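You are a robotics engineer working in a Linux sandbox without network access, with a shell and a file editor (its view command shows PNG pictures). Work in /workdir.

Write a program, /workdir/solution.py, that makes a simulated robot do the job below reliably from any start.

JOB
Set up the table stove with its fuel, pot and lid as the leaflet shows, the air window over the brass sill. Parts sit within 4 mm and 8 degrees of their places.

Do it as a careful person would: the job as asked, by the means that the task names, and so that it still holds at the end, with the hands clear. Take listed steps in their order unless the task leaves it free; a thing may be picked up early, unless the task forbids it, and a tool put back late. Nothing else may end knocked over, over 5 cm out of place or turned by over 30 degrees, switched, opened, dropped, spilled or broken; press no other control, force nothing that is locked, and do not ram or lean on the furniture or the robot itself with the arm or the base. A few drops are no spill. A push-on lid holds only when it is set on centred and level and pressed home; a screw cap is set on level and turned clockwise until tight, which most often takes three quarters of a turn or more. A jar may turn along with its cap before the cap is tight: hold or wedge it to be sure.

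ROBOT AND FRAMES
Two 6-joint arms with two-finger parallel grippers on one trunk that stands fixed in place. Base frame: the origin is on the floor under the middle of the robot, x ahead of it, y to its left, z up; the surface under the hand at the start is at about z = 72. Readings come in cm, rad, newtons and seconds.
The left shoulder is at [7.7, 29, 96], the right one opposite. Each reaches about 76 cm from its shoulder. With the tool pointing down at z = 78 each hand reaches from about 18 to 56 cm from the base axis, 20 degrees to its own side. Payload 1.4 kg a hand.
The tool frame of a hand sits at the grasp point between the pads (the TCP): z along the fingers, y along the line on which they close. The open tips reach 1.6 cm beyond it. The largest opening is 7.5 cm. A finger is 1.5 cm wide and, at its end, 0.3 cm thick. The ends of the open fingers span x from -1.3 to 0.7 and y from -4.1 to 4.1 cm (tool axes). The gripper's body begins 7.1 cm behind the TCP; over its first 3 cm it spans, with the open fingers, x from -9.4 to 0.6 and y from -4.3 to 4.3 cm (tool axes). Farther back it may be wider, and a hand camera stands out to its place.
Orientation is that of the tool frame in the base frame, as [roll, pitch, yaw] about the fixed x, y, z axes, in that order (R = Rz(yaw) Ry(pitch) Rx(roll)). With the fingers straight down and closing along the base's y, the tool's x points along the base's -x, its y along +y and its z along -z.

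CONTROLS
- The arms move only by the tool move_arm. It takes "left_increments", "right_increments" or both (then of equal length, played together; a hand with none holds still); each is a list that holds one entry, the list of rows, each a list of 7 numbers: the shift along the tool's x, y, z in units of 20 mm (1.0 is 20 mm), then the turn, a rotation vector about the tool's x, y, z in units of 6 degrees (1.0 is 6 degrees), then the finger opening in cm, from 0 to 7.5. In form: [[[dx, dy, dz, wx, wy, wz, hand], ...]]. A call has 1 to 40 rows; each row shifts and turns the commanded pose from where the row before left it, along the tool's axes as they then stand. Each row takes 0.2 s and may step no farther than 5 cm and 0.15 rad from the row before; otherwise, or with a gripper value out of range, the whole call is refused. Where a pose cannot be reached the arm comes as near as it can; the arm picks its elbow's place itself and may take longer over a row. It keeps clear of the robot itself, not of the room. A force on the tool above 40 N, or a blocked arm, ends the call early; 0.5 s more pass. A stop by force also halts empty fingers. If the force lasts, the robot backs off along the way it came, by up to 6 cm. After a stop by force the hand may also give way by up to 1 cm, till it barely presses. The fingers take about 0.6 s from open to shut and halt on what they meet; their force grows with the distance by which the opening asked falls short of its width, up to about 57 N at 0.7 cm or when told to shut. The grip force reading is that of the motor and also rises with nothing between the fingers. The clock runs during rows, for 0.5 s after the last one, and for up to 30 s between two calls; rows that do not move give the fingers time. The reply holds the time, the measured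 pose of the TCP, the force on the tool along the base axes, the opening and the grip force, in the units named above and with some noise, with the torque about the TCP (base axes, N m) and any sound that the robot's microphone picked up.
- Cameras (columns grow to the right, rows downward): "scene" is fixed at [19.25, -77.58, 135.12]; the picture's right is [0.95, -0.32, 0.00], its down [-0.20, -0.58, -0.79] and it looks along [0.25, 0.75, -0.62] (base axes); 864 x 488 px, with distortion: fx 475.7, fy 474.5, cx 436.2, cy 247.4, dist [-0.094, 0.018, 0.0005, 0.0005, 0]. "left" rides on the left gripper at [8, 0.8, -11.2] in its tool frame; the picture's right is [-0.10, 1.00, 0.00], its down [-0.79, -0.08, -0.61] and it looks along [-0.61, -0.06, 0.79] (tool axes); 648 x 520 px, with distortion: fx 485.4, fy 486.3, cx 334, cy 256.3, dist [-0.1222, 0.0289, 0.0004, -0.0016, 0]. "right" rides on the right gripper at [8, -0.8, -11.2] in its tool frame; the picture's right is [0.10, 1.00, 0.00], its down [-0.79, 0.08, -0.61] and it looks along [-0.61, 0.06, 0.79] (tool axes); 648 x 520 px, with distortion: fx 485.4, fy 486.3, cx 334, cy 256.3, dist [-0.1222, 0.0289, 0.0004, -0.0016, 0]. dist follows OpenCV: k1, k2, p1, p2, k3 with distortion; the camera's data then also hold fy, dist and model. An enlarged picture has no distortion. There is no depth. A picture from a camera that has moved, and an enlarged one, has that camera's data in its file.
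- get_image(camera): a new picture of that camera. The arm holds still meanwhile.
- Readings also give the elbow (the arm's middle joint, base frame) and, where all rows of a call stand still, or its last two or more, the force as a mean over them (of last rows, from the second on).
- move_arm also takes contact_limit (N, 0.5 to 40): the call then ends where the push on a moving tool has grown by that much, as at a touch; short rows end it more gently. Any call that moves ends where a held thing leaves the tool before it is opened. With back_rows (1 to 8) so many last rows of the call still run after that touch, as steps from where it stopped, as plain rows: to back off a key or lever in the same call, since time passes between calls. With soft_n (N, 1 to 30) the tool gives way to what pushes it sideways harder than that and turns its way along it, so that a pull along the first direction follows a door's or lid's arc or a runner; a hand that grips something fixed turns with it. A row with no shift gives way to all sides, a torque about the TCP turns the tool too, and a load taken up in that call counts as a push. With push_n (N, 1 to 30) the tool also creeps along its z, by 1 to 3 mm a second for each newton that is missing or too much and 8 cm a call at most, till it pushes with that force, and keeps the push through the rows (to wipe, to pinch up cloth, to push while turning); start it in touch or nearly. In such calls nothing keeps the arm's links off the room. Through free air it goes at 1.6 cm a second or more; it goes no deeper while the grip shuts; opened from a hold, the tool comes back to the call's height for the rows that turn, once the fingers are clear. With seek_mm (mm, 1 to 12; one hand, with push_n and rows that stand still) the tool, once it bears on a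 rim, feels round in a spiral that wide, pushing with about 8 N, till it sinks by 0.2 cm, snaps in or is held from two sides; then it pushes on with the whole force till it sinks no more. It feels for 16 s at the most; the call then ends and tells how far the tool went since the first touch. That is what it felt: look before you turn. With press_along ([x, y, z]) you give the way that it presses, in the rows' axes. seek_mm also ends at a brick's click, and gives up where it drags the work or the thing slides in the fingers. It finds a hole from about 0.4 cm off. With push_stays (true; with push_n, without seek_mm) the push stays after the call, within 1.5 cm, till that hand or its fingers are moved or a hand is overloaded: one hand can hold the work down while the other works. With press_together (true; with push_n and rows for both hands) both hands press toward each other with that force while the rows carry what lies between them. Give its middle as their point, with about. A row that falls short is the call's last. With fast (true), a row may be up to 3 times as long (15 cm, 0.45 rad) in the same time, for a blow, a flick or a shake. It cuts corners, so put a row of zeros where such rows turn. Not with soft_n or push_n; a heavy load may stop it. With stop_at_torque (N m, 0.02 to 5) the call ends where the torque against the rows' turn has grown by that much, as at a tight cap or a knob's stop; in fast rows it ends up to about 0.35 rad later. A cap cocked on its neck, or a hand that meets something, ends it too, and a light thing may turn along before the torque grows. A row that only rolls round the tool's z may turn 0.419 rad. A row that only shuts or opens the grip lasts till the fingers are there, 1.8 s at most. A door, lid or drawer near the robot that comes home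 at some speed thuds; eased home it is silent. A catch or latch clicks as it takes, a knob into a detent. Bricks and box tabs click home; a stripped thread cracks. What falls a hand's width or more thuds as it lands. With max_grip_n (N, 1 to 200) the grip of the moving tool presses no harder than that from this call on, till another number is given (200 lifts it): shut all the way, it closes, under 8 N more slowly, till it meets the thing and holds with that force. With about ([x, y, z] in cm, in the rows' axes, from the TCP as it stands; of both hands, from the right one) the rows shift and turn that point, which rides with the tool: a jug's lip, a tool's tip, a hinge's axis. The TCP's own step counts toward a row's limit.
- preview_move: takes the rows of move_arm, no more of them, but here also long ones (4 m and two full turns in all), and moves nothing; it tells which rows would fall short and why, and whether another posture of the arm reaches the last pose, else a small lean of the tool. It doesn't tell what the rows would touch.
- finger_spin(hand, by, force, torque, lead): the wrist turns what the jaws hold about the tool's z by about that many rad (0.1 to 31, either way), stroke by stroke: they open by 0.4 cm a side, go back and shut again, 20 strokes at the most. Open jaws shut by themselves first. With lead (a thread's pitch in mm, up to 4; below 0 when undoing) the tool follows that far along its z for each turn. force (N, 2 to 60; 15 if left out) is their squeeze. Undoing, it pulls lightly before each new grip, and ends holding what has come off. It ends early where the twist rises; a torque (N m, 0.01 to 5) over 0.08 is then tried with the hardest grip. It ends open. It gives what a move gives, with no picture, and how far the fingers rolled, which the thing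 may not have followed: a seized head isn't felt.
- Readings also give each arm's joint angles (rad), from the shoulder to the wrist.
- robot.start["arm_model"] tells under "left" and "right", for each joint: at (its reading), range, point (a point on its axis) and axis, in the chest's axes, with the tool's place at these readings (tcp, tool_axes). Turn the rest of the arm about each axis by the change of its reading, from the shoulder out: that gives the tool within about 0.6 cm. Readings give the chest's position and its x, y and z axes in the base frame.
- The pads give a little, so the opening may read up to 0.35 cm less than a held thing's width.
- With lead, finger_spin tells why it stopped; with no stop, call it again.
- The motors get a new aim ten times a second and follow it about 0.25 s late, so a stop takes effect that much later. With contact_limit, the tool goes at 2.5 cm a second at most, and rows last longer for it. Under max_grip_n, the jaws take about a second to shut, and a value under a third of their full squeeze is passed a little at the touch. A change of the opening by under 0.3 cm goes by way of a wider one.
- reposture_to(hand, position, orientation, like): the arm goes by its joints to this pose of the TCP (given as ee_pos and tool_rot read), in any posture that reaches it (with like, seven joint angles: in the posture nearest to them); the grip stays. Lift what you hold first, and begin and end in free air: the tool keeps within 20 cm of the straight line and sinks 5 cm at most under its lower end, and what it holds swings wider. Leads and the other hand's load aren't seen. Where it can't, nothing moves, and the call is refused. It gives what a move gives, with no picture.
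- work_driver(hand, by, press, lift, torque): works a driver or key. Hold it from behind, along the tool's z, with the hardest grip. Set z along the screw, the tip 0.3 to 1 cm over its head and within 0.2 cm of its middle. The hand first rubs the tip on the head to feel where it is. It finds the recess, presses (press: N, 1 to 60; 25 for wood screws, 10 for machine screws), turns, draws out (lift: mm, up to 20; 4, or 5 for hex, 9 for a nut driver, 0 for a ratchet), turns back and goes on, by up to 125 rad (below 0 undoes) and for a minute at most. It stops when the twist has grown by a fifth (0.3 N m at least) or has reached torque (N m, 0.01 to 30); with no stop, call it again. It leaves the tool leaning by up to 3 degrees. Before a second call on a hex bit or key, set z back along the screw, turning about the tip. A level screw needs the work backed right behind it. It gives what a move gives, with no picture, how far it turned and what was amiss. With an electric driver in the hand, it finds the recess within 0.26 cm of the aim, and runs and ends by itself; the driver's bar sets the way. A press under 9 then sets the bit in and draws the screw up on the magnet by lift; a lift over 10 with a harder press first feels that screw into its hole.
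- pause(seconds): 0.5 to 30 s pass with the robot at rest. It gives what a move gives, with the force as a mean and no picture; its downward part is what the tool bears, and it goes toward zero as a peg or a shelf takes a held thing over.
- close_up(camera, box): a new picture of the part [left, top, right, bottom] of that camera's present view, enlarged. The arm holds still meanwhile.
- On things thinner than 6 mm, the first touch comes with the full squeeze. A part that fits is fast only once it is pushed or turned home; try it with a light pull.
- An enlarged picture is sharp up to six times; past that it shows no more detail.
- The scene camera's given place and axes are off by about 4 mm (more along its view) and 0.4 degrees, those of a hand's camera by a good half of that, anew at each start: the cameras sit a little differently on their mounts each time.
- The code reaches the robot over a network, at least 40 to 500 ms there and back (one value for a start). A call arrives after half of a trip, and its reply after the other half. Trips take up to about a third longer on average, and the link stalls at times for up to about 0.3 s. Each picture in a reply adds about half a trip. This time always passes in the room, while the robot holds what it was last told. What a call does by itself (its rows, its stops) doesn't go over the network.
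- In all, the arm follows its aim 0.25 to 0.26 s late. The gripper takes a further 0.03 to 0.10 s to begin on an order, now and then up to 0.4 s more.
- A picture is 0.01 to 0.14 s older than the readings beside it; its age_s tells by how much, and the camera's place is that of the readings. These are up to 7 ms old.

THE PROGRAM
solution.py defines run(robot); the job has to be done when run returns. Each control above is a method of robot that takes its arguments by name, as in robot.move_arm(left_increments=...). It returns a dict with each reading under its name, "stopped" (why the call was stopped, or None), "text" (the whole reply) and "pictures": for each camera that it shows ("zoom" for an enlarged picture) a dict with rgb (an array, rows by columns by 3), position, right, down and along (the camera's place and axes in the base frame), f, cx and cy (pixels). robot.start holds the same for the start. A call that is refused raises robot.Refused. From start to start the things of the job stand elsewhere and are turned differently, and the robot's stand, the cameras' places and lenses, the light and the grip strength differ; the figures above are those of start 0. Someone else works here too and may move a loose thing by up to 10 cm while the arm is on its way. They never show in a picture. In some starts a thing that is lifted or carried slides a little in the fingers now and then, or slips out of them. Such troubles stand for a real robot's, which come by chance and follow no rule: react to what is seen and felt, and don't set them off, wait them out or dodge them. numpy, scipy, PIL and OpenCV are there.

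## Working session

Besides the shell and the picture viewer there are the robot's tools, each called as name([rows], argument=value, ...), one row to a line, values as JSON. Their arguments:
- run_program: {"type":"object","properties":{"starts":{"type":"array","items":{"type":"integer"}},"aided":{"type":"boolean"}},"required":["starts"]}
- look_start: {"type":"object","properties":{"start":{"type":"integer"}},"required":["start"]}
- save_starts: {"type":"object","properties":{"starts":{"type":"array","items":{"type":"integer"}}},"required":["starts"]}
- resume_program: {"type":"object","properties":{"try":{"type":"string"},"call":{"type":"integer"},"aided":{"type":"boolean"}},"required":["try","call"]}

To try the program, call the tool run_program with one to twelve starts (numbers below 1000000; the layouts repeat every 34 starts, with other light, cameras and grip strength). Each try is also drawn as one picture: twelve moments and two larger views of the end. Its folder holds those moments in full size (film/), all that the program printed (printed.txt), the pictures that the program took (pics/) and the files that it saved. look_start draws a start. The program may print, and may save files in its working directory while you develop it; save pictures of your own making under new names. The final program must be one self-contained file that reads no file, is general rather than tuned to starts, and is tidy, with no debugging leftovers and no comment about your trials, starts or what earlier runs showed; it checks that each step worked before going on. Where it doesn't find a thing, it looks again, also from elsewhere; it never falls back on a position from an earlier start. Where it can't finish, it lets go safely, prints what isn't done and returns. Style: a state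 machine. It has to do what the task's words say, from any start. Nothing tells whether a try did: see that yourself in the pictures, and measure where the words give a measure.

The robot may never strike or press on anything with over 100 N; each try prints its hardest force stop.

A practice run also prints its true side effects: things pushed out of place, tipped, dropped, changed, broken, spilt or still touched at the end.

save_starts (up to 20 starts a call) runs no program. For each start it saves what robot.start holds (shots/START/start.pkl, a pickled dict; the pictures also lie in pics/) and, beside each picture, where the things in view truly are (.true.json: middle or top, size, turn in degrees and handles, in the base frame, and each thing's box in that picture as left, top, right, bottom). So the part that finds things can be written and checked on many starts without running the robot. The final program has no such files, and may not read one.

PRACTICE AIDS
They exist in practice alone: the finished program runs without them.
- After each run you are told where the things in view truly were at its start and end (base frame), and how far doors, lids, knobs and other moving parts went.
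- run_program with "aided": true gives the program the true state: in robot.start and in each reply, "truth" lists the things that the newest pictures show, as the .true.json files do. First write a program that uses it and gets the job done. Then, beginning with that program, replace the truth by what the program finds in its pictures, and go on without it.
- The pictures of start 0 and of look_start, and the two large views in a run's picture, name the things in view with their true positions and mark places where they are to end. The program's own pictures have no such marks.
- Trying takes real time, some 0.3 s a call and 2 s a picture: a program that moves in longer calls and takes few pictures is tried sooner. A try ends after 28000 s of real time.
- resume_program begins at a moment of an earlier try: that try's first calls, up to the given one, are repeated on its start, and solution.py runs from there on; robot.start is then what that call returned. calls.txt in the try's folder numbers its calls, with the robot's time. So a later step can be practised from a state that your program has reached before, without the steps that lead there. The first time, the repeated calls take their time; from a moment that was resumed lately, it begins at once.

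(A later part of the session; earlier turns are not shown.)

View /workdir/runs/002_start0/pics/001_zoom.png

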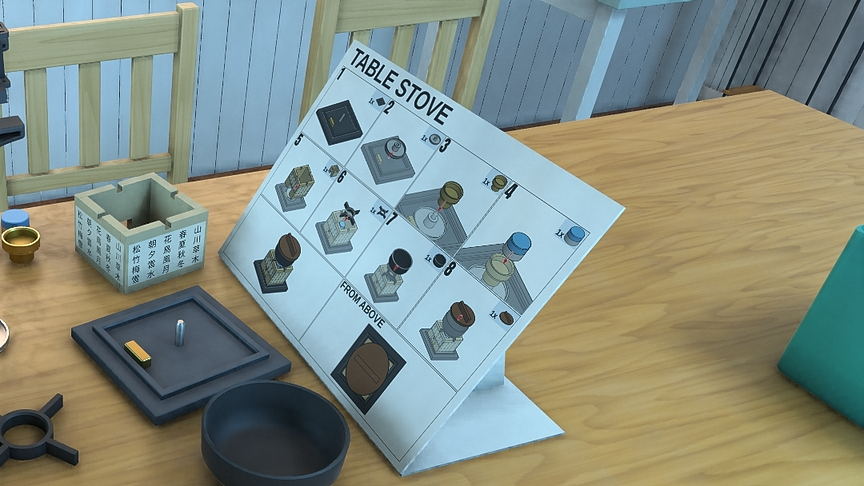

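View /workdir/runs/002_start0/pics/002_zoom.png

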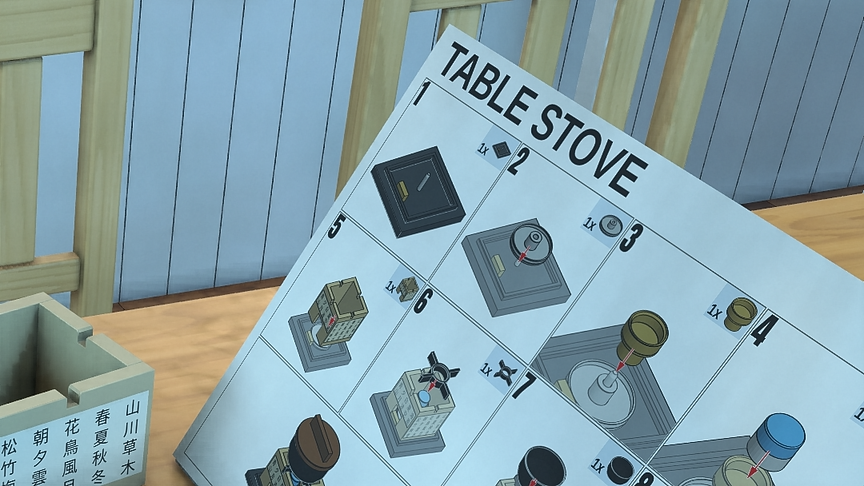

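View /workdir/runs/002_start0/pics/003_zoom.png

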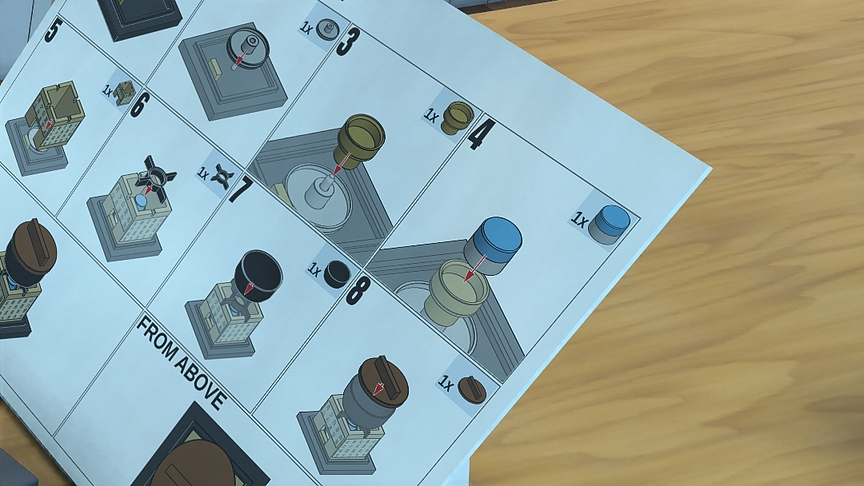

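View /workdir/runs/002_start0/pics/004_zoom.png

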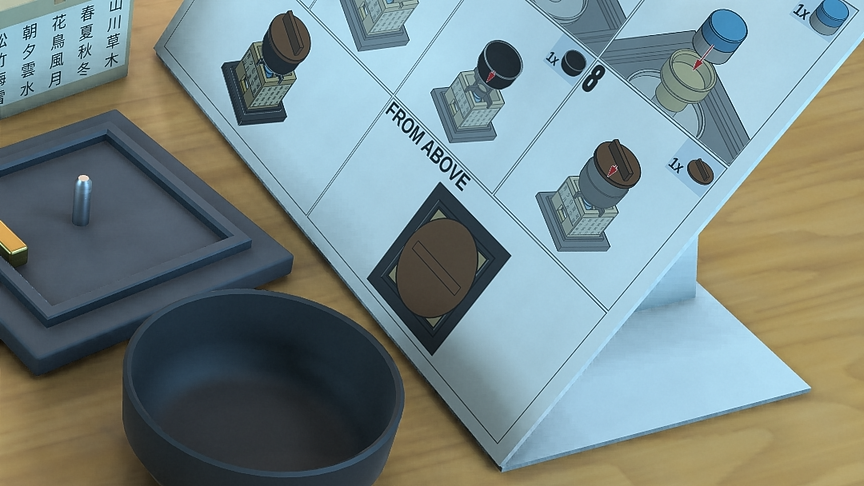

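View /workdir/runs/002_start0/pics/005_zoom.png

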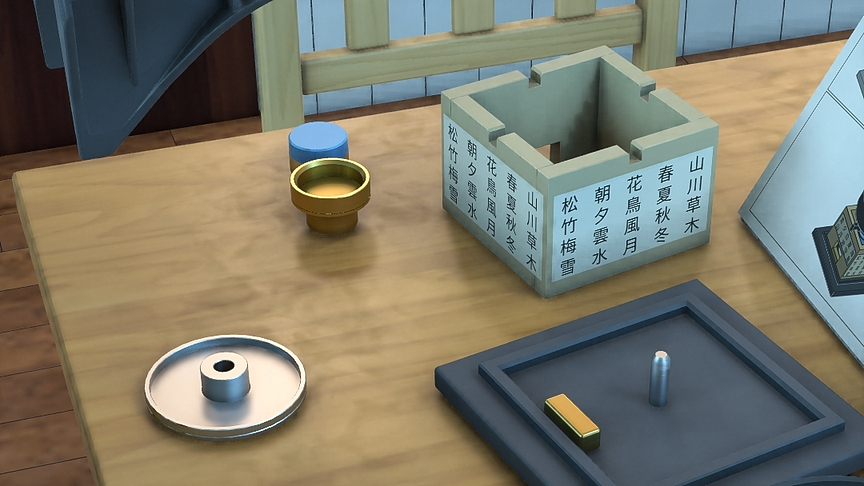

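View /workdir/runs/002_start0/pics/006_zoom.png

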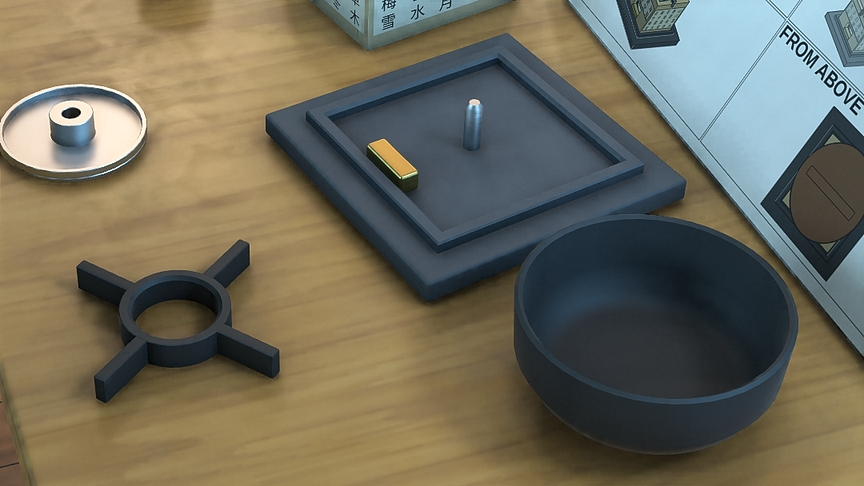

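```bash
cd /workdir; python3 - <<'E'
import cv2, numpy as np
ims=[cv2.imread(f'runs/002_start0/pics/{n}_zoom.png') for n in ('008','009','011','012','013','007')]
ims=[cv2.resize(i,(648,520)) if i.shape[1]==648 else cv2.resize(i,(648,365)) for i in ims]
ims=[np.pad(i,((0,520-i.shape[0]),(0,0),(0,0))) for i in ims]
cv2.imwrite('dev/m.png',np.vstack([np.hstack(ims[:3]),np.hstack(ims[3:])]))
ims=[cv2.imread(f'shots/{s}/pics/000_scene.png') for s in range(1,7)]
cv2.imwrite('dev/m2.png',np.vstack([np.hstack(ims[i:i+2]) for i in (0,2,4)]))
E
```

```text
(no output)
```

View /workdir/dev/m.png

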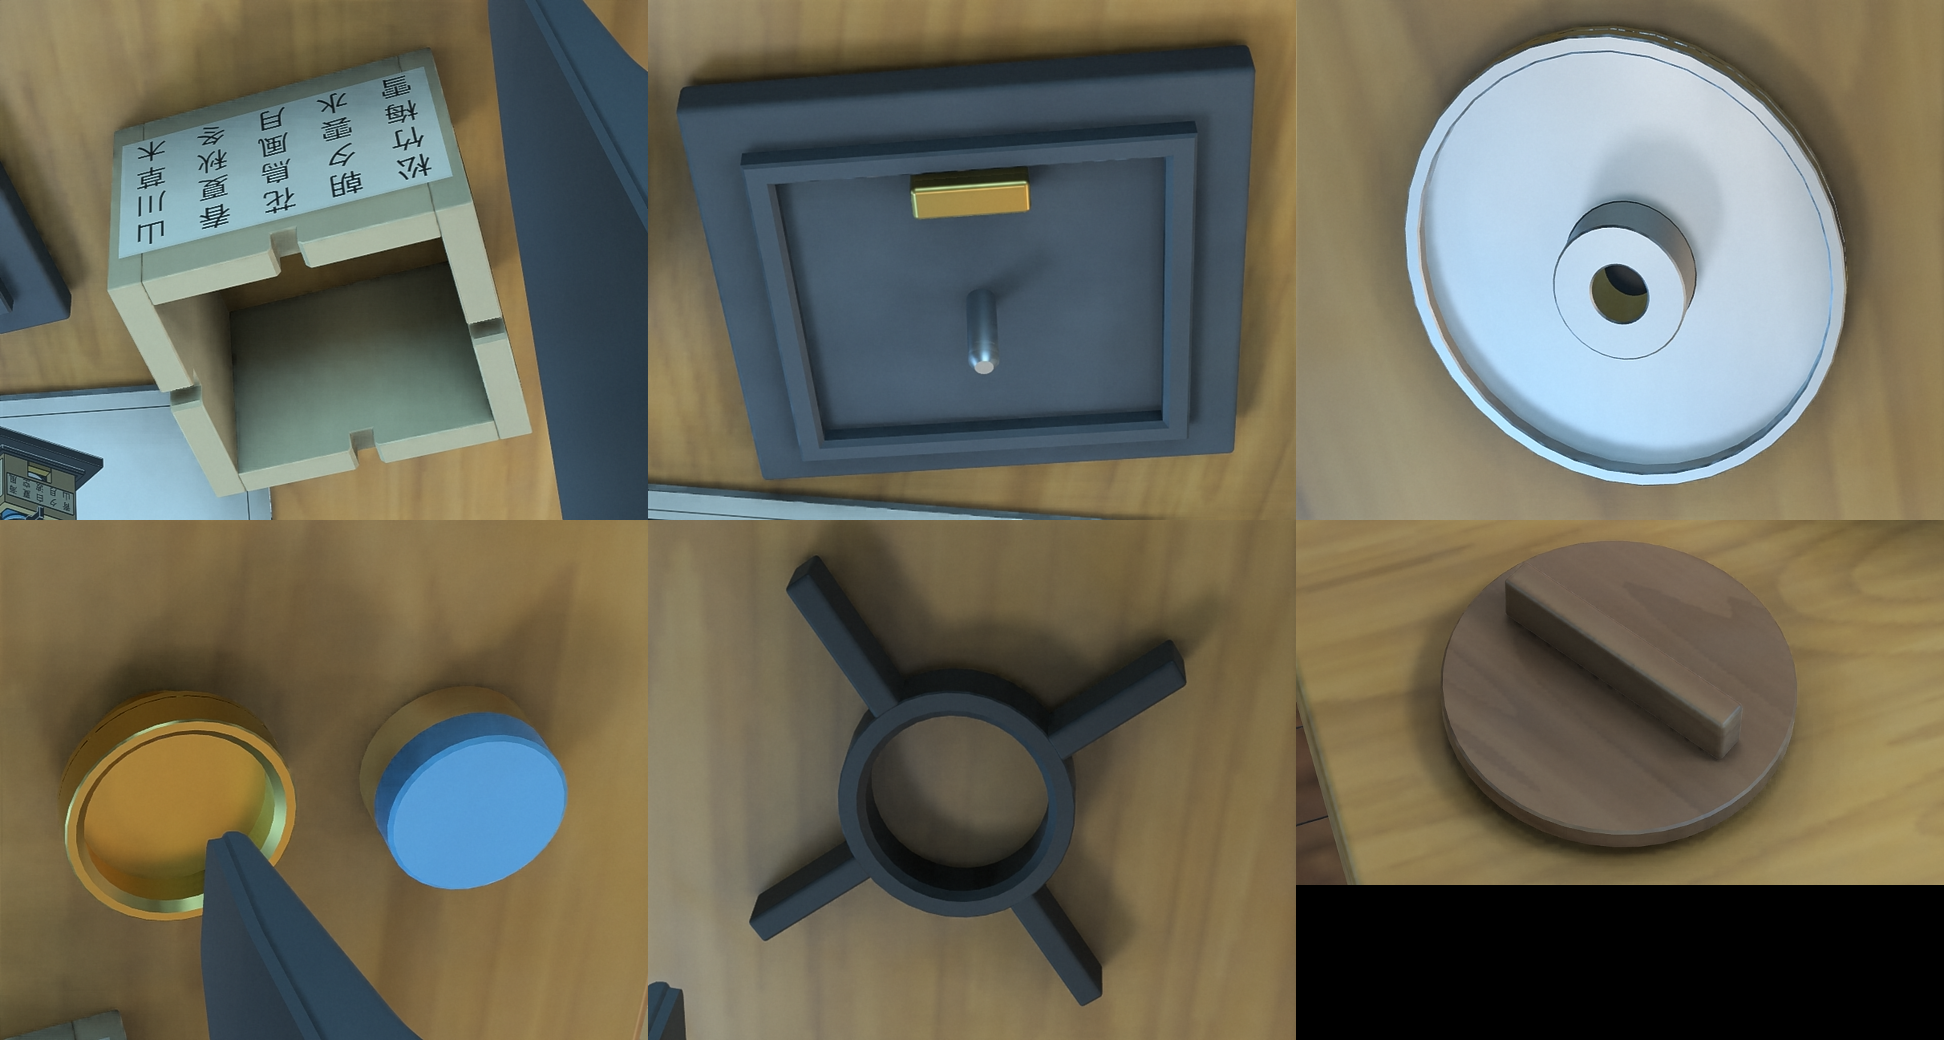

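View /workdir/dev/m2.png

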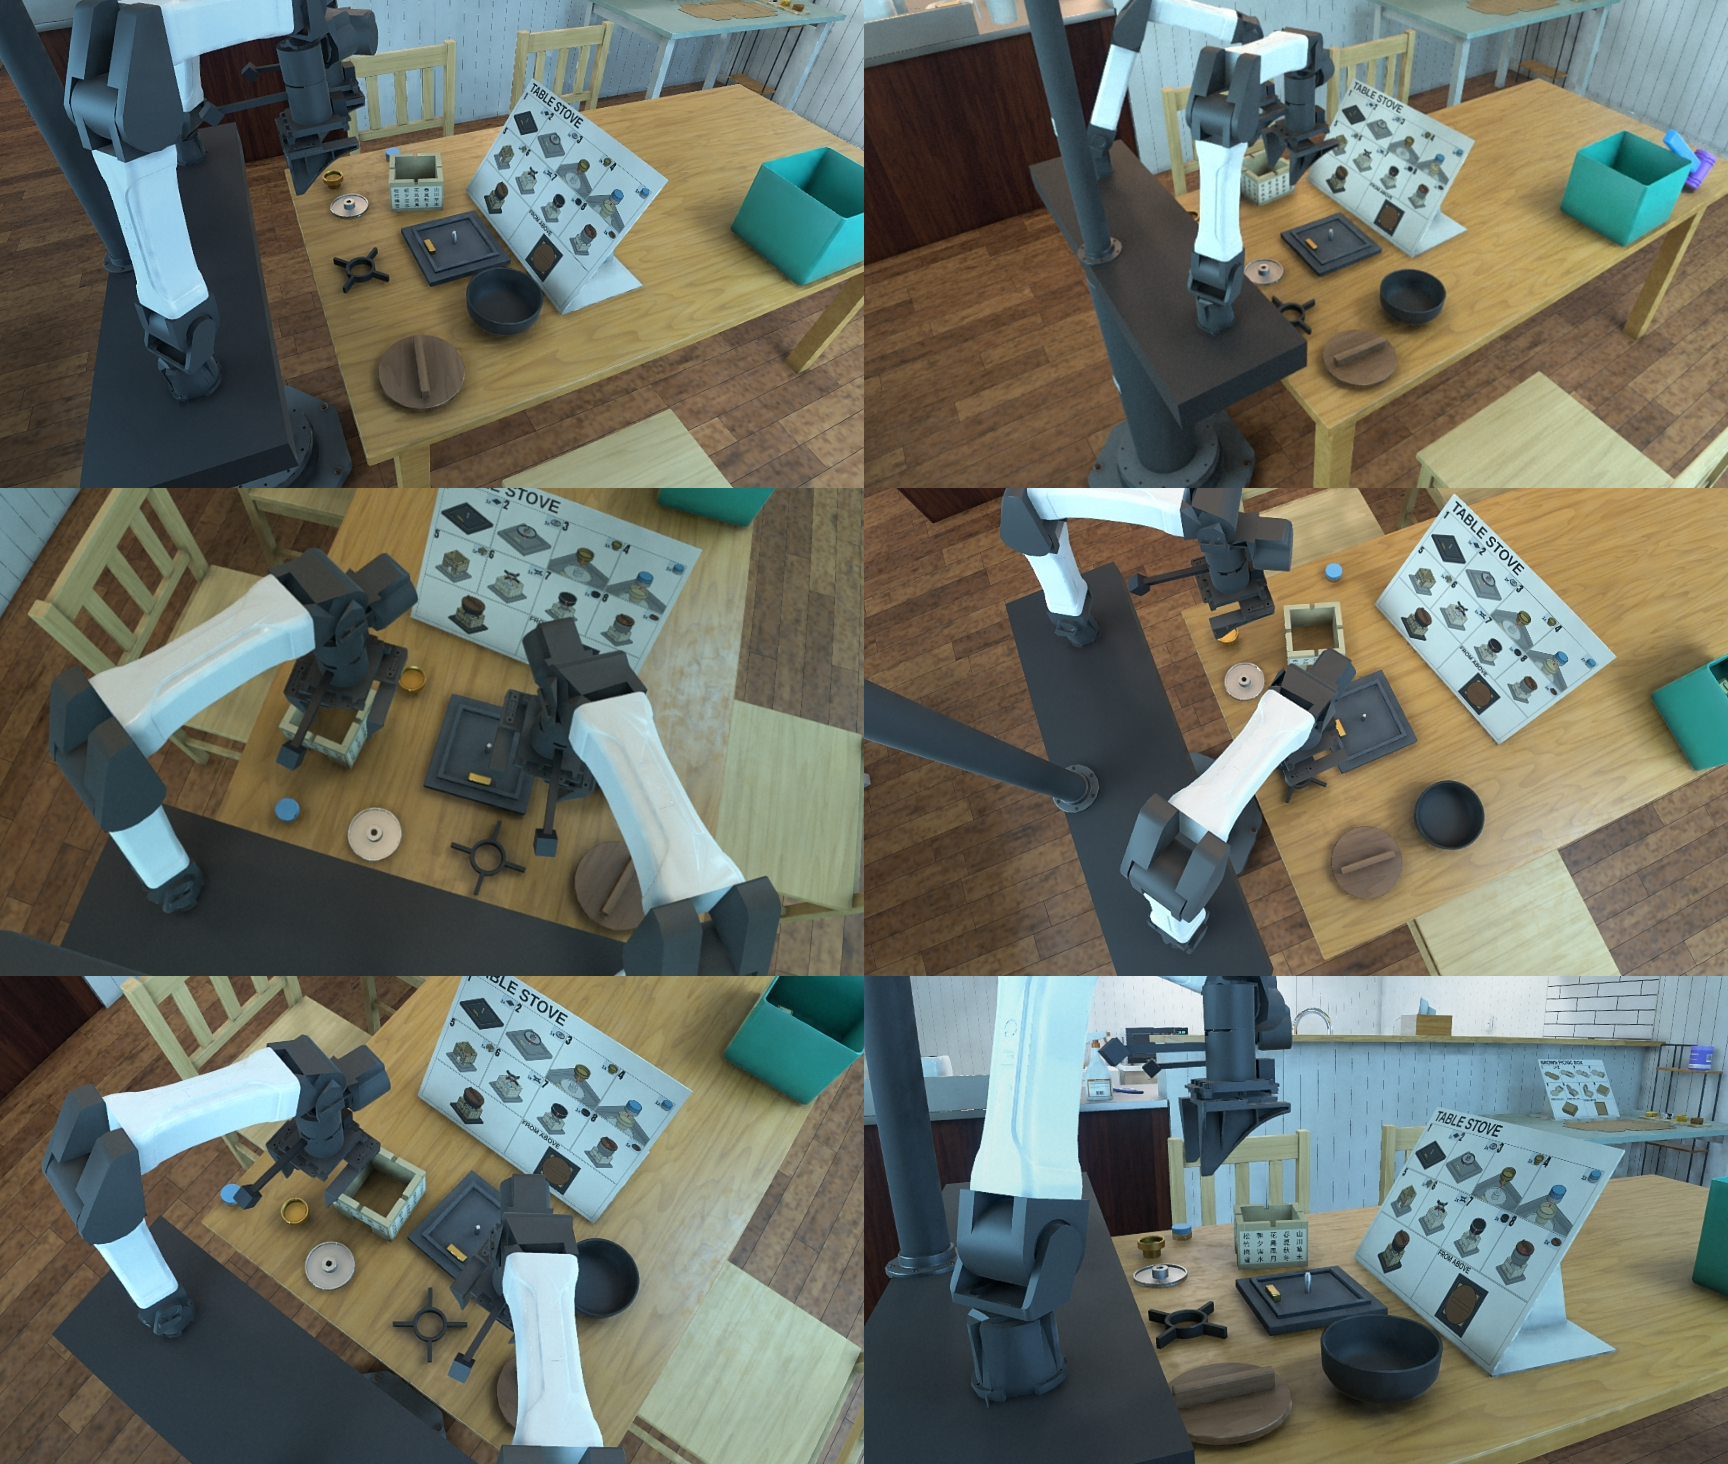

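View /workdir/runs/002_start0/film.png

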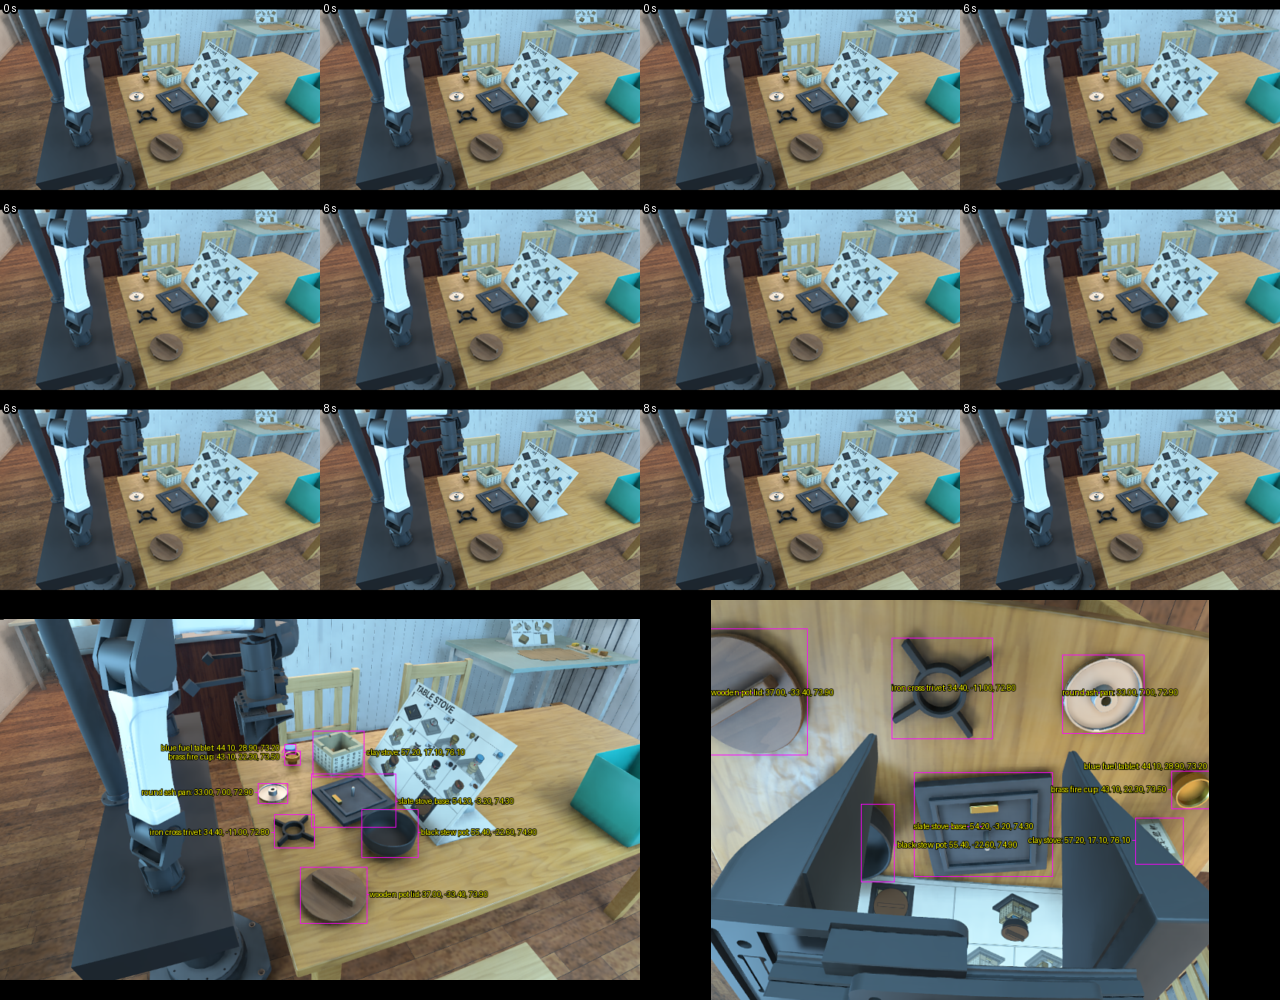

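```bash
cd /workdir; cat > solution.py <<'E'
import numpy as np, pickle, time
from scipy.spatial.transform import Rotation as Rot
def run(robot):
    log=[]
    def mv(rows, **k):
        r=robot.move_arm(left_increments=[rows], **k)
        print(np.round(np.sum(rows,0)[:6],2), r['t'], r['left_ee_pos'], r['left_tool_rot'], r['left_ft_force'], r['left_width'], r['stopped'], list(r.get('pictures',{})))
        return r
    r=mv([[0,0,0,0,0,0,7.5]]); print(r['text']); print(r.keys())
    for i in range(2): mv([[0,0,0,0,0,0,7.5]])
    mv([[-1,0,.5,0,0,0,7.5]]*5)
    for i in range(2): mv([[0,0,0,0,0,0,7.5]])
    for i in range(6): mv([[.05,0,0,0,0,0,7.5]])
    for i in range(8): mv([[-.05,0,0,0,0,0,7.5]])
    for i in range(6): mv([[0,.05,0,0,0,0,7.5]])
    for i in range(8): mv([[0,-.05,0,0,0,0,7.5]])
    for i in range(6): mv([[0,0,.05,0,0,0,7.5]])
    for i in range(8): mv([[0,0,-.05,0,0,0,7.5]])
    r=robot.preview_move(left_increments=[[[-20,0,0,0,0,0,7.5]]]); print(r)
    r=robot.get_image(camera='left'); print(r.keys(), r['text'])
    r=robot.pause(seconds=1); print(r.keys(), r['text'])
E
```

```text
(no output)
```

run_program(starts=[0])

```text
start 0: the program ran to its end; ended at 60 s after 51 calls; force stops 0; side effects: none; picture: runs/003_start0/film.png
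truly, at the start (base frame, cm): slate stove base middle [54.2, -3.2, 74.3], turned -78.0 degrees; round ash pan middle [33.0, 7.0, 72.9], turned -9.0 degrees; brass fire cup middle [43.1, 22.3, 73.5], turned -6.0 degrees; blue fuel tablet middle [44.1, 28.9, 73.2], turned -167.0 degrees; clay stove middle [57.2, 17.1, 76.1], turned -167.0 degrees; iron cross trivet middle [34.4, -11.0, 72.8], turned -52.0 degrees; black stew pot middle [55.4, -22.6, 74.9], turned -88.0 degrees; wooden pot lid middle [37.0, -33.4, 73.9], turned 121.0 degrees
truly, at the end (base frame, cm): slate stove base middle [54.2, -3.2, 74.3], turned -78.0 degrees; round ash pan middle [33.0, 7.0, 72.9], turned -9.0 degrees; brass fire cup middle [43.1, 22.3, 73.5], turned -6.0 degrees; blue fuel tablet middle [44.1, 28.9, 73.2], turned -167.0 degrees; clay stove middle [57.2, 17.1, 76.1], turned -167.0 degrees; iron cross trivet middle [34.4, -11.0, 72.8], turned -52.0 degrees; black stew pot middle [55.4, -22.6, 74.9], turned -88.0 degrees; wooden pot lid middle [37.0, -33.4, 73.9], turned 121.0 degrees; leaflet middle [76.6, -6.6, 85.3], turned -90.0 degrees
-0.05  0.    0.    0.  ] 48.5 [40.41, 14.06, 94.28] [-3.14, 0.021, 3.128] [-2.4, 1.3, 0.6] 7.5 None []
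[ 0.    0.   -0.05  0.    0.    0.  ] 49.6 [40.43, 14.06, 94.27] [-3.14, 0.021, 3.128] [-3.2, 2.0, -0.2] 7.5 None []
[ 0.    0.   -0.05  0.    0.    0.  ] 50.8 [40.45, 14.08, 94.27] [-3.14, 0.021, 3.128] [-3.2, 1.0, -0.4] 7.5 None []
[ 0.    0.   -0.05  0.    0.    0.  ] 51.9 [40.44, 14.06, 94.28] [-3.14, 0.021, 3.128] [-5.1, 1.5, -1.7] 7.5 None []
[ 0.    0.   -0.05  0.    0.    0.  ] 53.1 [40.45, 14.08, 94.28] [-3.14, 0.021, 3.128] [-5.0, 2.1, -1.0] 7.5 None []
[ 0.    0.   -0.05  0.    0.    0.  ] 54.4 [40.45, 14.05, 94.28] [-3.14, 0.021, 3.128] [-4.5, 2.5, -1.3] 7.5 None []
[ 0.    0.   -0.05  0.    0.    0.  ] 55.6 [40.46, 14.07, 94.29] [-3.14, 0.021, 3.128] [-5.2, 2.8, -2.3] 7.5 None []
[ 0.    0.   -0.05  0.    0.    0.  ] 56.7 [40.56, 14.0, 94.42] [-3.138, 0.024, 3.128] [-5.8, 2.5, -1.6] 7.5 None []
{'stopped': None, 'text': 'left hand would fall short: row 1 (row 1: joint 4 at its end (1 is at the shoulder); short by 34.6 cm and 0.0 rad; no clear posture reaches the last pose from here)', 'left hand would fall short': 'row 1 (row 1: joint 4 at its end (1 is at the shoulder); short by 34.6 cm and 0.0 rad; no clear posture reaches the last pose from here)', 'pictures': {}}
dict_keys(['stopped', 'text', 'taken', 'pictures']) taken
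dict_keys(['stopped', 'text', 't', 'left_ee_pos', 'left_tool_rot', 'left_ft_force', 'left_mean force', 'left_torque', 'left_width', 'left_grasp_force', 'left_joint angles', 'left_elbow', 'right_ee_pos', 'right_tool_rot', 'right_ft_force', 'right_mean force', 'right_torque', 'right_width', 'right_grasp_force', 'right_joint angles', 'right_elbow', 'chest position', 'chest axes', 'pictures']) t: 59.8
left_ee_pos: [40.59, 13.98, 94.43]
left_tool_rot: [-3.138, 0.026, 3.126]
left_ft_force: [-5.5, 1.2, -1.6]
left_mean force: [-5.0, 2.38, -1.66]
left_torque: [0.04, -0.02, -0.01]
left_width: 7.5
left_grasp_force: 0.1
left_joint angles: [0.394, 0.574, 0.0, 1.222, 1.321, 1.576, 0.379]
left_elbow: [21.09, 23.69, 118.19]
right_ee_pos: [25.89, -8.61, 100.36]
right_tool_rot: [3.136, 0.009, -3.124]
right_ft_force: [0.7, 0.4, 0.4]
right_mean force: [-0.03, 0.35, 0.06]
right_torque: [0.0, -0.03, -0.02]
right_width: 7.5
right_grasp_force: 0.1
right_joint angles: [0.726, 0.194, 0.0, 1.518, 1.421, 1.573, 0.709]
right_elbow: [11.31, -25.29, 121.9]
chest position: [-0.0, 0.0, 96.0]
chest axes: [[1.0, 0.0, 0.0], [0.0, 1.0, 0.0], [0.0, 0.0, 1.0]]
```

```bash
cd /workdir; head -75 runs/003_start0/printed.txt | grep -v '^right\|^chest' | cut -c1-200
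```

```text
[0. 0. 0. 0. 0. 0.] 1.0 [30.47, 14.12, 98.76] [-3.138, 0.018, 3.124] [-0.3, 0.5, 0.3] 7.5 None []
t: 1.0
left_ee_pos: [30.47, 14.12, 98.76]
left_tool_rot: [-3.138, 0.018, 3.124]
left_ft_force: [-0.3, 0.5, 0.3]
left_mean force: [0.29, 0.0, 0.07]
left_torque: [0.02, 0.02, 0.02]
left_width: 7.5
left_grasp_force: 0.1
left_joint angles: [0.506, 0.204, 0.0, 1.566, 1.353, 1.576, 0.49]
left_elbow: [12.38, 26.41, 121.9]
left joints allow a turn about the tool's z of: [2.618, -1.571]
dict_keys(['stopped', 'text', 't', 'left_ee_pos', 'left_tool_rot', 'left_ft_force', 'left_mean force', 'left_torque', 'left_width', 'left_grasp_force', 'left_joint angles', 'left_elbow', 'right_ee_pos
[0. 0. 0. 0. 0. 0.] 2.1 [30.47, 14.12, 98.76] [-3.138, 0.018, 3.124] [0.6, 0.6, -0.9] 7.5 None []
[0. 0. 0. 0. 0. 0.] 3.3 [30.47, 14.12, 98.76] [-3.138, 0.018, 3.124] [0.8, -0.3, 0.4] 7.5 None []
[-5.   0.   2.5  0.   0.   0. ] 5.4 [39.66, 14.05, 94.33] [3.136, 0.005, 3.136] [-5.6, 1.8, -1.5] 7.5 None []
[0. 0. 0. 0. 0. 0.] 6.6 [39.71, 14.06, 94.36] [3.136, 0.007, 3.133] [-4.7, 1.9, -1.4] 7.5 None []
[0. 0. 0. 0. 0. 0.] 7.8 [39.73, 14.07, 94.36] [3.138, 0.007, 3.133] [-5.4, 2.4, -1.6] 7.5 None []
[0.05 0.   0.   0.   0.   0.  ] 8.9 [39.74, 14.07, 94.37] [3.138, 0.007, 3.133] [-4.7, 1.8, -2.7] 7.5 None []
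[0.05 0.   0.   0.   0.   0.  ] 10.0 [39.75, 14.07, 94.37] [3.138, 0.007, 3.133] [-2.9, 0.2, -0.3] 7.5 None []
[0.05 0.   0.   0.   0.   0.  ] 11.2 [39.76, 14.07, 94.38] [3.138, 0.009, 3.133] [-1.2, 0.7, 0.0] 7.5 None []
[0.05 0.   0.   0.   0.   0.  ] 12.4 [39.78, 14.04, 94.37] [3.138, 0.009, 3.133] [0.2, 0.2, 1.0] 7.5 None []
[0.05 0.   0.   0.   0.   0.  ] 13.6 [39.8, 14.01, 94.36] [3.14, 0.011, 3.133] [1.8, -1.3, 1.7] 7.5 None []
[0.05 0.   0.   0.   0.   0.  ] 14.7 [39.83, 13.99, 94.35] [3.14, 0.012, 3.133] [2.5, -1.7, 1.5] 7.5 None []
[-0.05  0.    0.    0.    0.    0.  ] 15.8 [39.83, 13.99, 94.34] [3.14, 0.012, 3.131] [1.9, -0.7, 1.4] 7.5 None []
[-0.05  0.    0.    0.    0.    0.  ] 17.0 [39.84, 14.02, 94.33] [3.14, 0.012, 3.133] [0.2, -0.7, 1.0] 7.5 None []
[-0.05  0.    0.    0.    0.    0.  ] 18.2 [39.84, 14.03, 94.32] [3.14, 0.012, 3.133] [-1.0, 0.6, 0.0] 7.5 None []
[-0.05  0.    0.    0.    0.    0.  ] 19.4 [39.85, 14.04, 94.31] [3.14, 0.012, 3.133] [-2.9, 0.6, -0.4] 7.5 None []
[-0.05  0.    0.    0.    0.    0.  ] 20.6 [39.87, 14.04, 94.31] [3.14, 0.012, 3.133] [-3.6, 1.1, -1.2] 7.5 None []
[-0.05  0.    0.    0.    0.    0.  ] 21.7 [39.89, 14.05, 94.31] [3.14, 0.012, 3.133] [-5.9, 0.9, -1.4] 7.5 None []
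[-0.05  0.    0.    0.    0.    0.  ] 22.9 [40.06, 13.99, 94.39] [-3.141, 0.016, 3.133] [-6.0, 2.1, -1.7] 7.5 None []
[-0.05  0.    0.    0.    0.    0.  ] 24.1 [40.18, 13.93, 94.39] [3.142, 0.019, 3.133] [-6.8, 1.6, -1.9] 7.5 None []
[0.   0.05 0.   0.   0.   0.  ] 25.2 [40.2, 13.94, 94.4] [-3.14, 0.019, 3.131] [-5.7, 1.5, -0.2] 7.5 None []
[0.   0.05 0.   0.   0.   0.  ] 26.5 [40.22, 13.95, 94.4] [-3.14, 0.019, 3.131] [-5.0, 0.9, -0.5] 7.5 None []
[0.   0.05 0.   0.   0.   0.  ] 27.7 [40.29, 14.09, 94.42] [-3.14, 0.019, 3.133] [-4.7, 0.6, -0.9] 7.5 None []
[0.   0.05 0.   0.   0.   0.  ] 28.9 [40.35, 14.22, 94.43] [-3.14, 0.019, 3.133] [-3.4, 0.9, -0.4] 7.5 None []
[0.   0.05 0.   0.   0.   0.  ] 30.0 [40.36, 14.23, 94.43] [-3.14, 0.021, 3.131] [-1.7, -0.3, 0.8] 7.5 None []
[0.   0.05 0.   0.   0.   0.  ] 31.2 [40.4, 14.32, 94.41] [-3.14, 0.021, 3.133] [-2.0, 0.2, 0.5] 7.5 None []
[ 0.   -0.05  0.    0.    0.    0.  ] 32.3 [40.4, 14.32, 94.4] [-3.14, 0.021, 3.133] [-2.2, 1.3, 0.6] 7.5 None []
[ 0.   -0.05  0.    0.    0.    0.  ] 33.5 [40.4, 14.31, 94.4] [-3.14, 0.021, 3.133] [-2.3, 0.8, 0.7] 7.5 None []
[ 0.   -0.05  0.    0.    0.    0.  ] 34.6 [40.39, 14.29, 94.39] [-3.14, 0.019, 3.131] [-3.4, 1.4, -0.1] 7.5 None []
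[ 0.   -0.05  0.    0.    0.    0.  ] 35.8 [40.4, 14.28, 94.39] [-3.14, 0.019, 3.131] [-3.6, 1.6, -0.9] 7.5 None []
[ 0.   -0.05  0.    0.    0.    0.  ] 37.0 [40.4, 14.24, 94.39] [-3.14, 0.021, 3.131] [-4.3, 1.2, -1.4] 7.5 None []
[ 0.   -0.05  0.    0.    0.    0.  ] 38.1 [40.39, 14.2, 94.39] [-3.14, 0.021, 3.13] [-4.1, 1.5, -1.1] 7.5 None []
[ 0.   -0.05  0.    0.    0.    0.  ] 39.3 [40.36, 14.15, 94.37] [-3.14, 0.021, 3.128] [-4.7, 1.8, -0.1] 7.5 None []
[ 0.   -0.05  0.    0.    0.    0.  ] 40.4 [40.35, 14.13, 94.38] [-3.14, 0.021, 3.128] [-4.6, 2.0, -1.7] 7.5 None []
[0.   0.   0.05 0.   0.   0.  ] 41.5 [40.36, 14.11, 94.37] [-3.14, 0.021, 3.128] [-4.2, 1.8, -0.9] 7.5 None []
[0.   0.   0.05 0.   0.   0.  ] 42.7 [40.36, 14.11, 94.33] [-3.14, 0.019, 3.128] [-4.7, 1.4, -0.9] 7.5 None []
[0.   0.   0.05 0.   0.   0.  ] 43.9 [40.37, 14.1, 94.33] [-3.14, 0.019, 3.128] [-4.7, 2.0, -1.4] 7.5 None []
[0.   0.   0.05 0.   0.   0.  ] 45.0 [40.38, 14.09, 94.31] [-3.14, 0.019, 3.128] [-3.4, 2.2, -0.9] 7.5 None []
[0.   0.   0.05 0.   0.   0.  ] 46.1 [40.38, 14.09, 94.3] [-3.14, 0.019, 3.128] [-3.0, 1.3, 0.4] 7.5 None []
[0.   0.   0.05 0.   0.   0.  ] 47.3 [40.41, 14.07, 94.29] [-3.14, 0.021, 3.128] [-1.3, 1.3, 1.1] 7.5 None []
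[ 0.    0.   -0.05  0.    0.    0.  ] 48.5 [40.41, 14.06, 94.28] [-3.14, 0.021, 3.128] [-2.4, 1.3, 0.6] 7.5 None []
[ 0.    0.   -0.05  0.    0.    0.  ] 49.6 [40.43, 14.06, 94.27] [-3.14, 0.021, 3.128] [-3.2, 2.0, -0.2] 7.5 None []
[ 0.    0.   -0.05  0.    0.    0.  ] 50.8 [40.45, 14.08, 94.27] [-3.14, 0.021, 3.128] [-3.2, 1.0, -0.4] 7.5 None []
[ 0.    0.   -0.05  0.    0.    0.  ] 51.9 [40.44, 14.06, 94.28] [-3.14, 0.021, 3.128] [-5.1, 1.5, -1.7] 7.5 None []
[ 0.    0.   -0.05  0.    0.    0.  ] 53.1 [40.45, 14.08, 94.28] [-3.14, 0.021, 3.128] [-5.0, 2.1, -1.0] 7.5 None []
[ 0.    0.   -0.05  0.    0.    0.  ] 54.4 [40.45, 14.05, 94.28] [-3.14, 0.021, 3.128] [-4.5, 2.5, -1.3] 7.5 None []
[ 0.    0.   -0.05  0.    0.    0.  ] 55.6 [40.46, 14.07, 94.29] [-3.14, 0.021, 3.128] [-5.2, 2.8, -2.3] 7.5 None []
[ 0.    0.   -0.05  0.    0.    0.  ] 56.7 [40.56, 14.0, 94.42] [-3.138, 0.024, 3.128] [-5.8, 2.5, -1.6] 7.5 None []
{'stopped': None, 'text': 'left hand would fall short: row 1 (row 1: joint 4 at its end (1 is at the shoulder); short by 34.6 cm and 0.0 rad; no clear posture reaches the last pose from here)', 'left 
dict_keys(['stopped', 'text', 'taken', 'pictures']) taken
dict_keys(['stopped', 'text', 't', 'left_ee_pos', 'left_tool_rot', 'left_ft_force', 'left_mean force', 'left_torque', 'left_width', 'left_grasp_force', 'left_joint angles', 'left_elbow', 'right_ee_pos
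left_ee_pos: [40.59, 13.98, 94.43]
```

```bash
cd /workdir; cat > dev/k0.py <<'E'
import pickle, numpy as np
from scipy.spatial.transform import Rotation as Rot
np.set_printoptions(precision=3, suppress=True, linewidth=150)
for s in (0,3,13):
  d=pickle.load(open(f'shots/{s}/start.pkl','rb'))
  print(s,d['chest position'],d['chest axes'])
  for side in ('left','right'):
    m=d['arm_model'][side]
    idx=[0,1,3,4,5,6]
    at=np.array(m['at'])[idx]; P=np.array(m['point'])[idx]; A=np.array(m['axis'])[idx]
    A/=np.linalg.norm(A,axis=1)[:,None]
    q=np.array([0,0,np.pi/2,np.pi/2,np.pi/2,0])
    R=np.eye(3);t=np.zeros(3); out=[]
    for i in range(6):
        out.append((R@P[i]+t,R@A[i]))
        Ri=Rot.from_rotvec(A[i]*(q[i]-at[i])).as_matrix()
        t=t+R@(P[i]-Ri@P[i]); R=R@Ri
    if s==0:
      for o in out: print(side,o)
    print(R@np.array(m['tcp'])+t, (R@np.array(m['tool_axes']).T).ravel())
for s in range(20):
  d=pickle.load(open(f'shots/{s}/start.pkl','rb'))
  print(s,d['chest position'],d['left_ee_pos'],d['right_ee_pos'],d['pictures']['scene']['position'],d['pictures']['left']['f'],d['pictures']['right']['f'],d['pictures']['left']['rgb'].shape,d['pictures']['scene']['f'])
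E
python3 dev/k0.py
python3 - <<'E'
import cv2, numpy as np
ims=[cv2.resize(cv2.imread(f'/workdir/shots/{s}/pics/000_{c}.png'),(324,260),interpolation=cv2.INTER_AREA) for s in range(1,19) for c in ('right','left')]
cv2.imwrite('/workdir/dev/m.png',np.vstack([np.hstack(ims[i:i+6]) for i in range(0,36,6)]))
E
```

```text
0 [-0.0, 0.0, 96.0] [[1.0, -0.0004, 0.0], [0.0004, 1.0, 0.0], [0.0, 0.0, 1.0]]
left (array([ 6.  , 30.  , -4.09]), array([ 0.,  0., -1.]))
left (array([ 8.001, 30.002,  0.   ]), array([-0.,  1.,  0.]))
left (array([ 8.001, 30.001, 26.399]), array([-0.,  1., -0.]))
left (array([32.5  , 29.998, 32.397]), array([-0.,  1., -0.]))
left (array([36.454, 30.001, 24.997]), array([ 1.,  0., -0.]))
left (array([32.501, 30.006, 21.465]), array([0., 0., 1.]))
[28.097 30.002  8.362] [-1. -0. -0. -0.  1. -0.  0. -0. -1.]
right (array([  6.  , -30.  ,  -4.09]), array([0., 0., 1.]))
right (array([  8.005, -30.   ,   0.   ]), array([-0.,  1.,  0.]))
right (array([  8.005, -29.999,  26.4  ]), array([-0.,  1., -0.]))
right (array([ 32.508, -29.995,  32.4  ]), array([-0.,  1., -0.]))
right (array([ 36.453, -29.993,  24.998]), array([-1., -0.,  0.]))
right (array([ 32.498, -30.002,  21.469]), array([-0.,  0., -1.]))
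[ 28.094 -29.997   8.371] [-1. -0. -0. -0.  1.  0.  0.  0. -1.]
3 [0.01, -0.0, 95.99] [[1.0, -0.0004, 0.0], [0.0004, 1.0, 0.0], [0.0, 0.0, 1.0]]
[28.1   30.004  8.375] [-1.  0. -0.  0.  1.  0.  0.  0. -1.]
[ 28.102 -30.      8.369] [-1. -0.  0. -0.  1.  0. -0.  0. -1.]
13 [0.0, -0.0, 96.0] [[1.0, -0.0004, 0.0], [0.0004, 1.0, 0.0], [0.0, 0.0, 1.0]]
[28.096 29.991  8.367] [-1.  0.  0.  0.  1. -0.  0. -0. -1.]
[ 28.104 -30.003   8.371] [-1. -0. -0. -0.  1. -0.  0. -0. -1.]
0 [-0.0, 0.0, 96.0] [30.47, 14.12, 98.76] [25.89, -8.62, 100.37] [ 19.25 -77.58 135.12] 485.4 485.4 (520, 648, 3) 475.7
1 [0.0, -0.01, 96.0] [31.47, 11.96, 96.96] [25.64, -9.0, 101.0] [ 23.6  -74.2  141.36] 485.4 485.4 (520, 648, 3) 491.7
2 [0.0, 0.01, 96.02] [36.71, 14.07, 93.92] [29.99, -14.36, 100.53] [ -25.15 -101.7   162.39] 485.4 485.4 (520, 648, 3) 615.1
3 [0.01, -0.0, 95.99] [31.28, 12.58, 99.36] [30.63, -13.17, 97.34] [  7.38  -6.94 172.43] 485.4 485.4 (520, 648, 3) 615.1
4 [0.0, -0.0, 96.0] [30.27, 14.07, 100.8] [31.36, -10.65, 93.89] [ 27.7  -28.53 175.79] 485.4 485.4 (520, 648, 3) 502.6
5 [-0.02, -0.0, 96.0] [32.45, 23.05, 93.78] [31.96, -8.94, 93.89] [ 15.31 -12.43 173.53] 485.4 485.4 (520, 648, 3) 598.8
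6 [-0.0, -0.01, 96.0] [35.49, 22.5, 93.81] [26.53, -5.94, 97.09] [  9.63 -75.02 110.49] 485.4 485.4 (520, 648, 3) 615.1
7 [-0.01, 0.01, 96.0] [35.27, 18.62, 93.94] [30.75, -13.24, 96.86] [ 26.63 -27.93 174.91] 485.4 485.4 (520, 648, 3) 424.9
8 [-0.01, -0.0, 96.01] [40.17, 23.6, 93.88] [31.69, -10.35, 93.89] [  9.89  -2.32 175.96] 485.4 485.4 (520, 648, 3) 540.8
9 [-0.01, 0.01, 96.0] [26.73, 4.57, 94.23] [33.93, -20.46, 93.88] [  6.89 -24.84 206.18] 485.4 485.4 (520, 648, 3) 615.1
10 [0.02, -0.01, 96.01] [31.76, 10.46, 98.81] [30.62, -12.98, 99.99] [  10.47 -116.59  150.74] 485.4 485.4 (520, 648, 3) 615.1
11 [-0.01, -0.01, 96.0] [31.75, 9.98, 98.2] [34.59, -19.08, 93.86] [  3.16   0.49 172.95] 485.4 485.4 (520, 648, 3) 615.1
12 [-0.0, 0.0, 96.0] [30.78, 13.18, 100.84] [25.86, -7.72, 100.46] [ 38.35  85.3  119.78] 485.4 485.4 (520, 648, 3) 615.1
13 [0.0, -0.0, 96.0] [26.95, 3.15, 94.23] [31.44, -23.63, 93.85] [ 15.58 -79.54 153.14] 485.4 485.4 (520, 648, 3) 464.4
14 [-0.02, 0.03, 96.02] [29.99, 15.7, 98.15] [29.83, -14.55, 101.03] [  8.75  34.62 206.63] 485.4 485.4 (520, 648, 3) 581.9
15 [0.0, 0.01, 95.99] [34.8, 19.16, 93.89] [32.99, -6.98, 93.98] [ 17.79  70.71 147.51] 485.4 485.4 (520, 648, 3) 615.1
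16 [0.01, 0.01, 96.01] [29.34, 15.86, 97.46] [25.17, -9.57, 101.28] [ 30.98  13.83 183.4 ] 485.4 485.4 (520, 648, 3) 599.2
17 [0.01, -0.01, 95.98] [33.39, 21.21, 97.52] [31.79, -10.54, 98.53] [ 19.9   -6.61 175.93] 485.4 485.4 (520, 648, 3) 581.0
18 [0.02, -0.01, 96.01] [33.79, 20.91, 98.53] [26.94, -3.99, 97.04] [ 16.35 -71.45 142.33] 485.4 485.4 (520, 648, 3) 552.0
19 [-0.0, -0.0, 95.99] [32.53, 6.57, 94.03] [35.36, -17.4, 93.86] [ 32.94  23.08 175.37] 485.4 485.4 (520, 648, 3) 539.6
```

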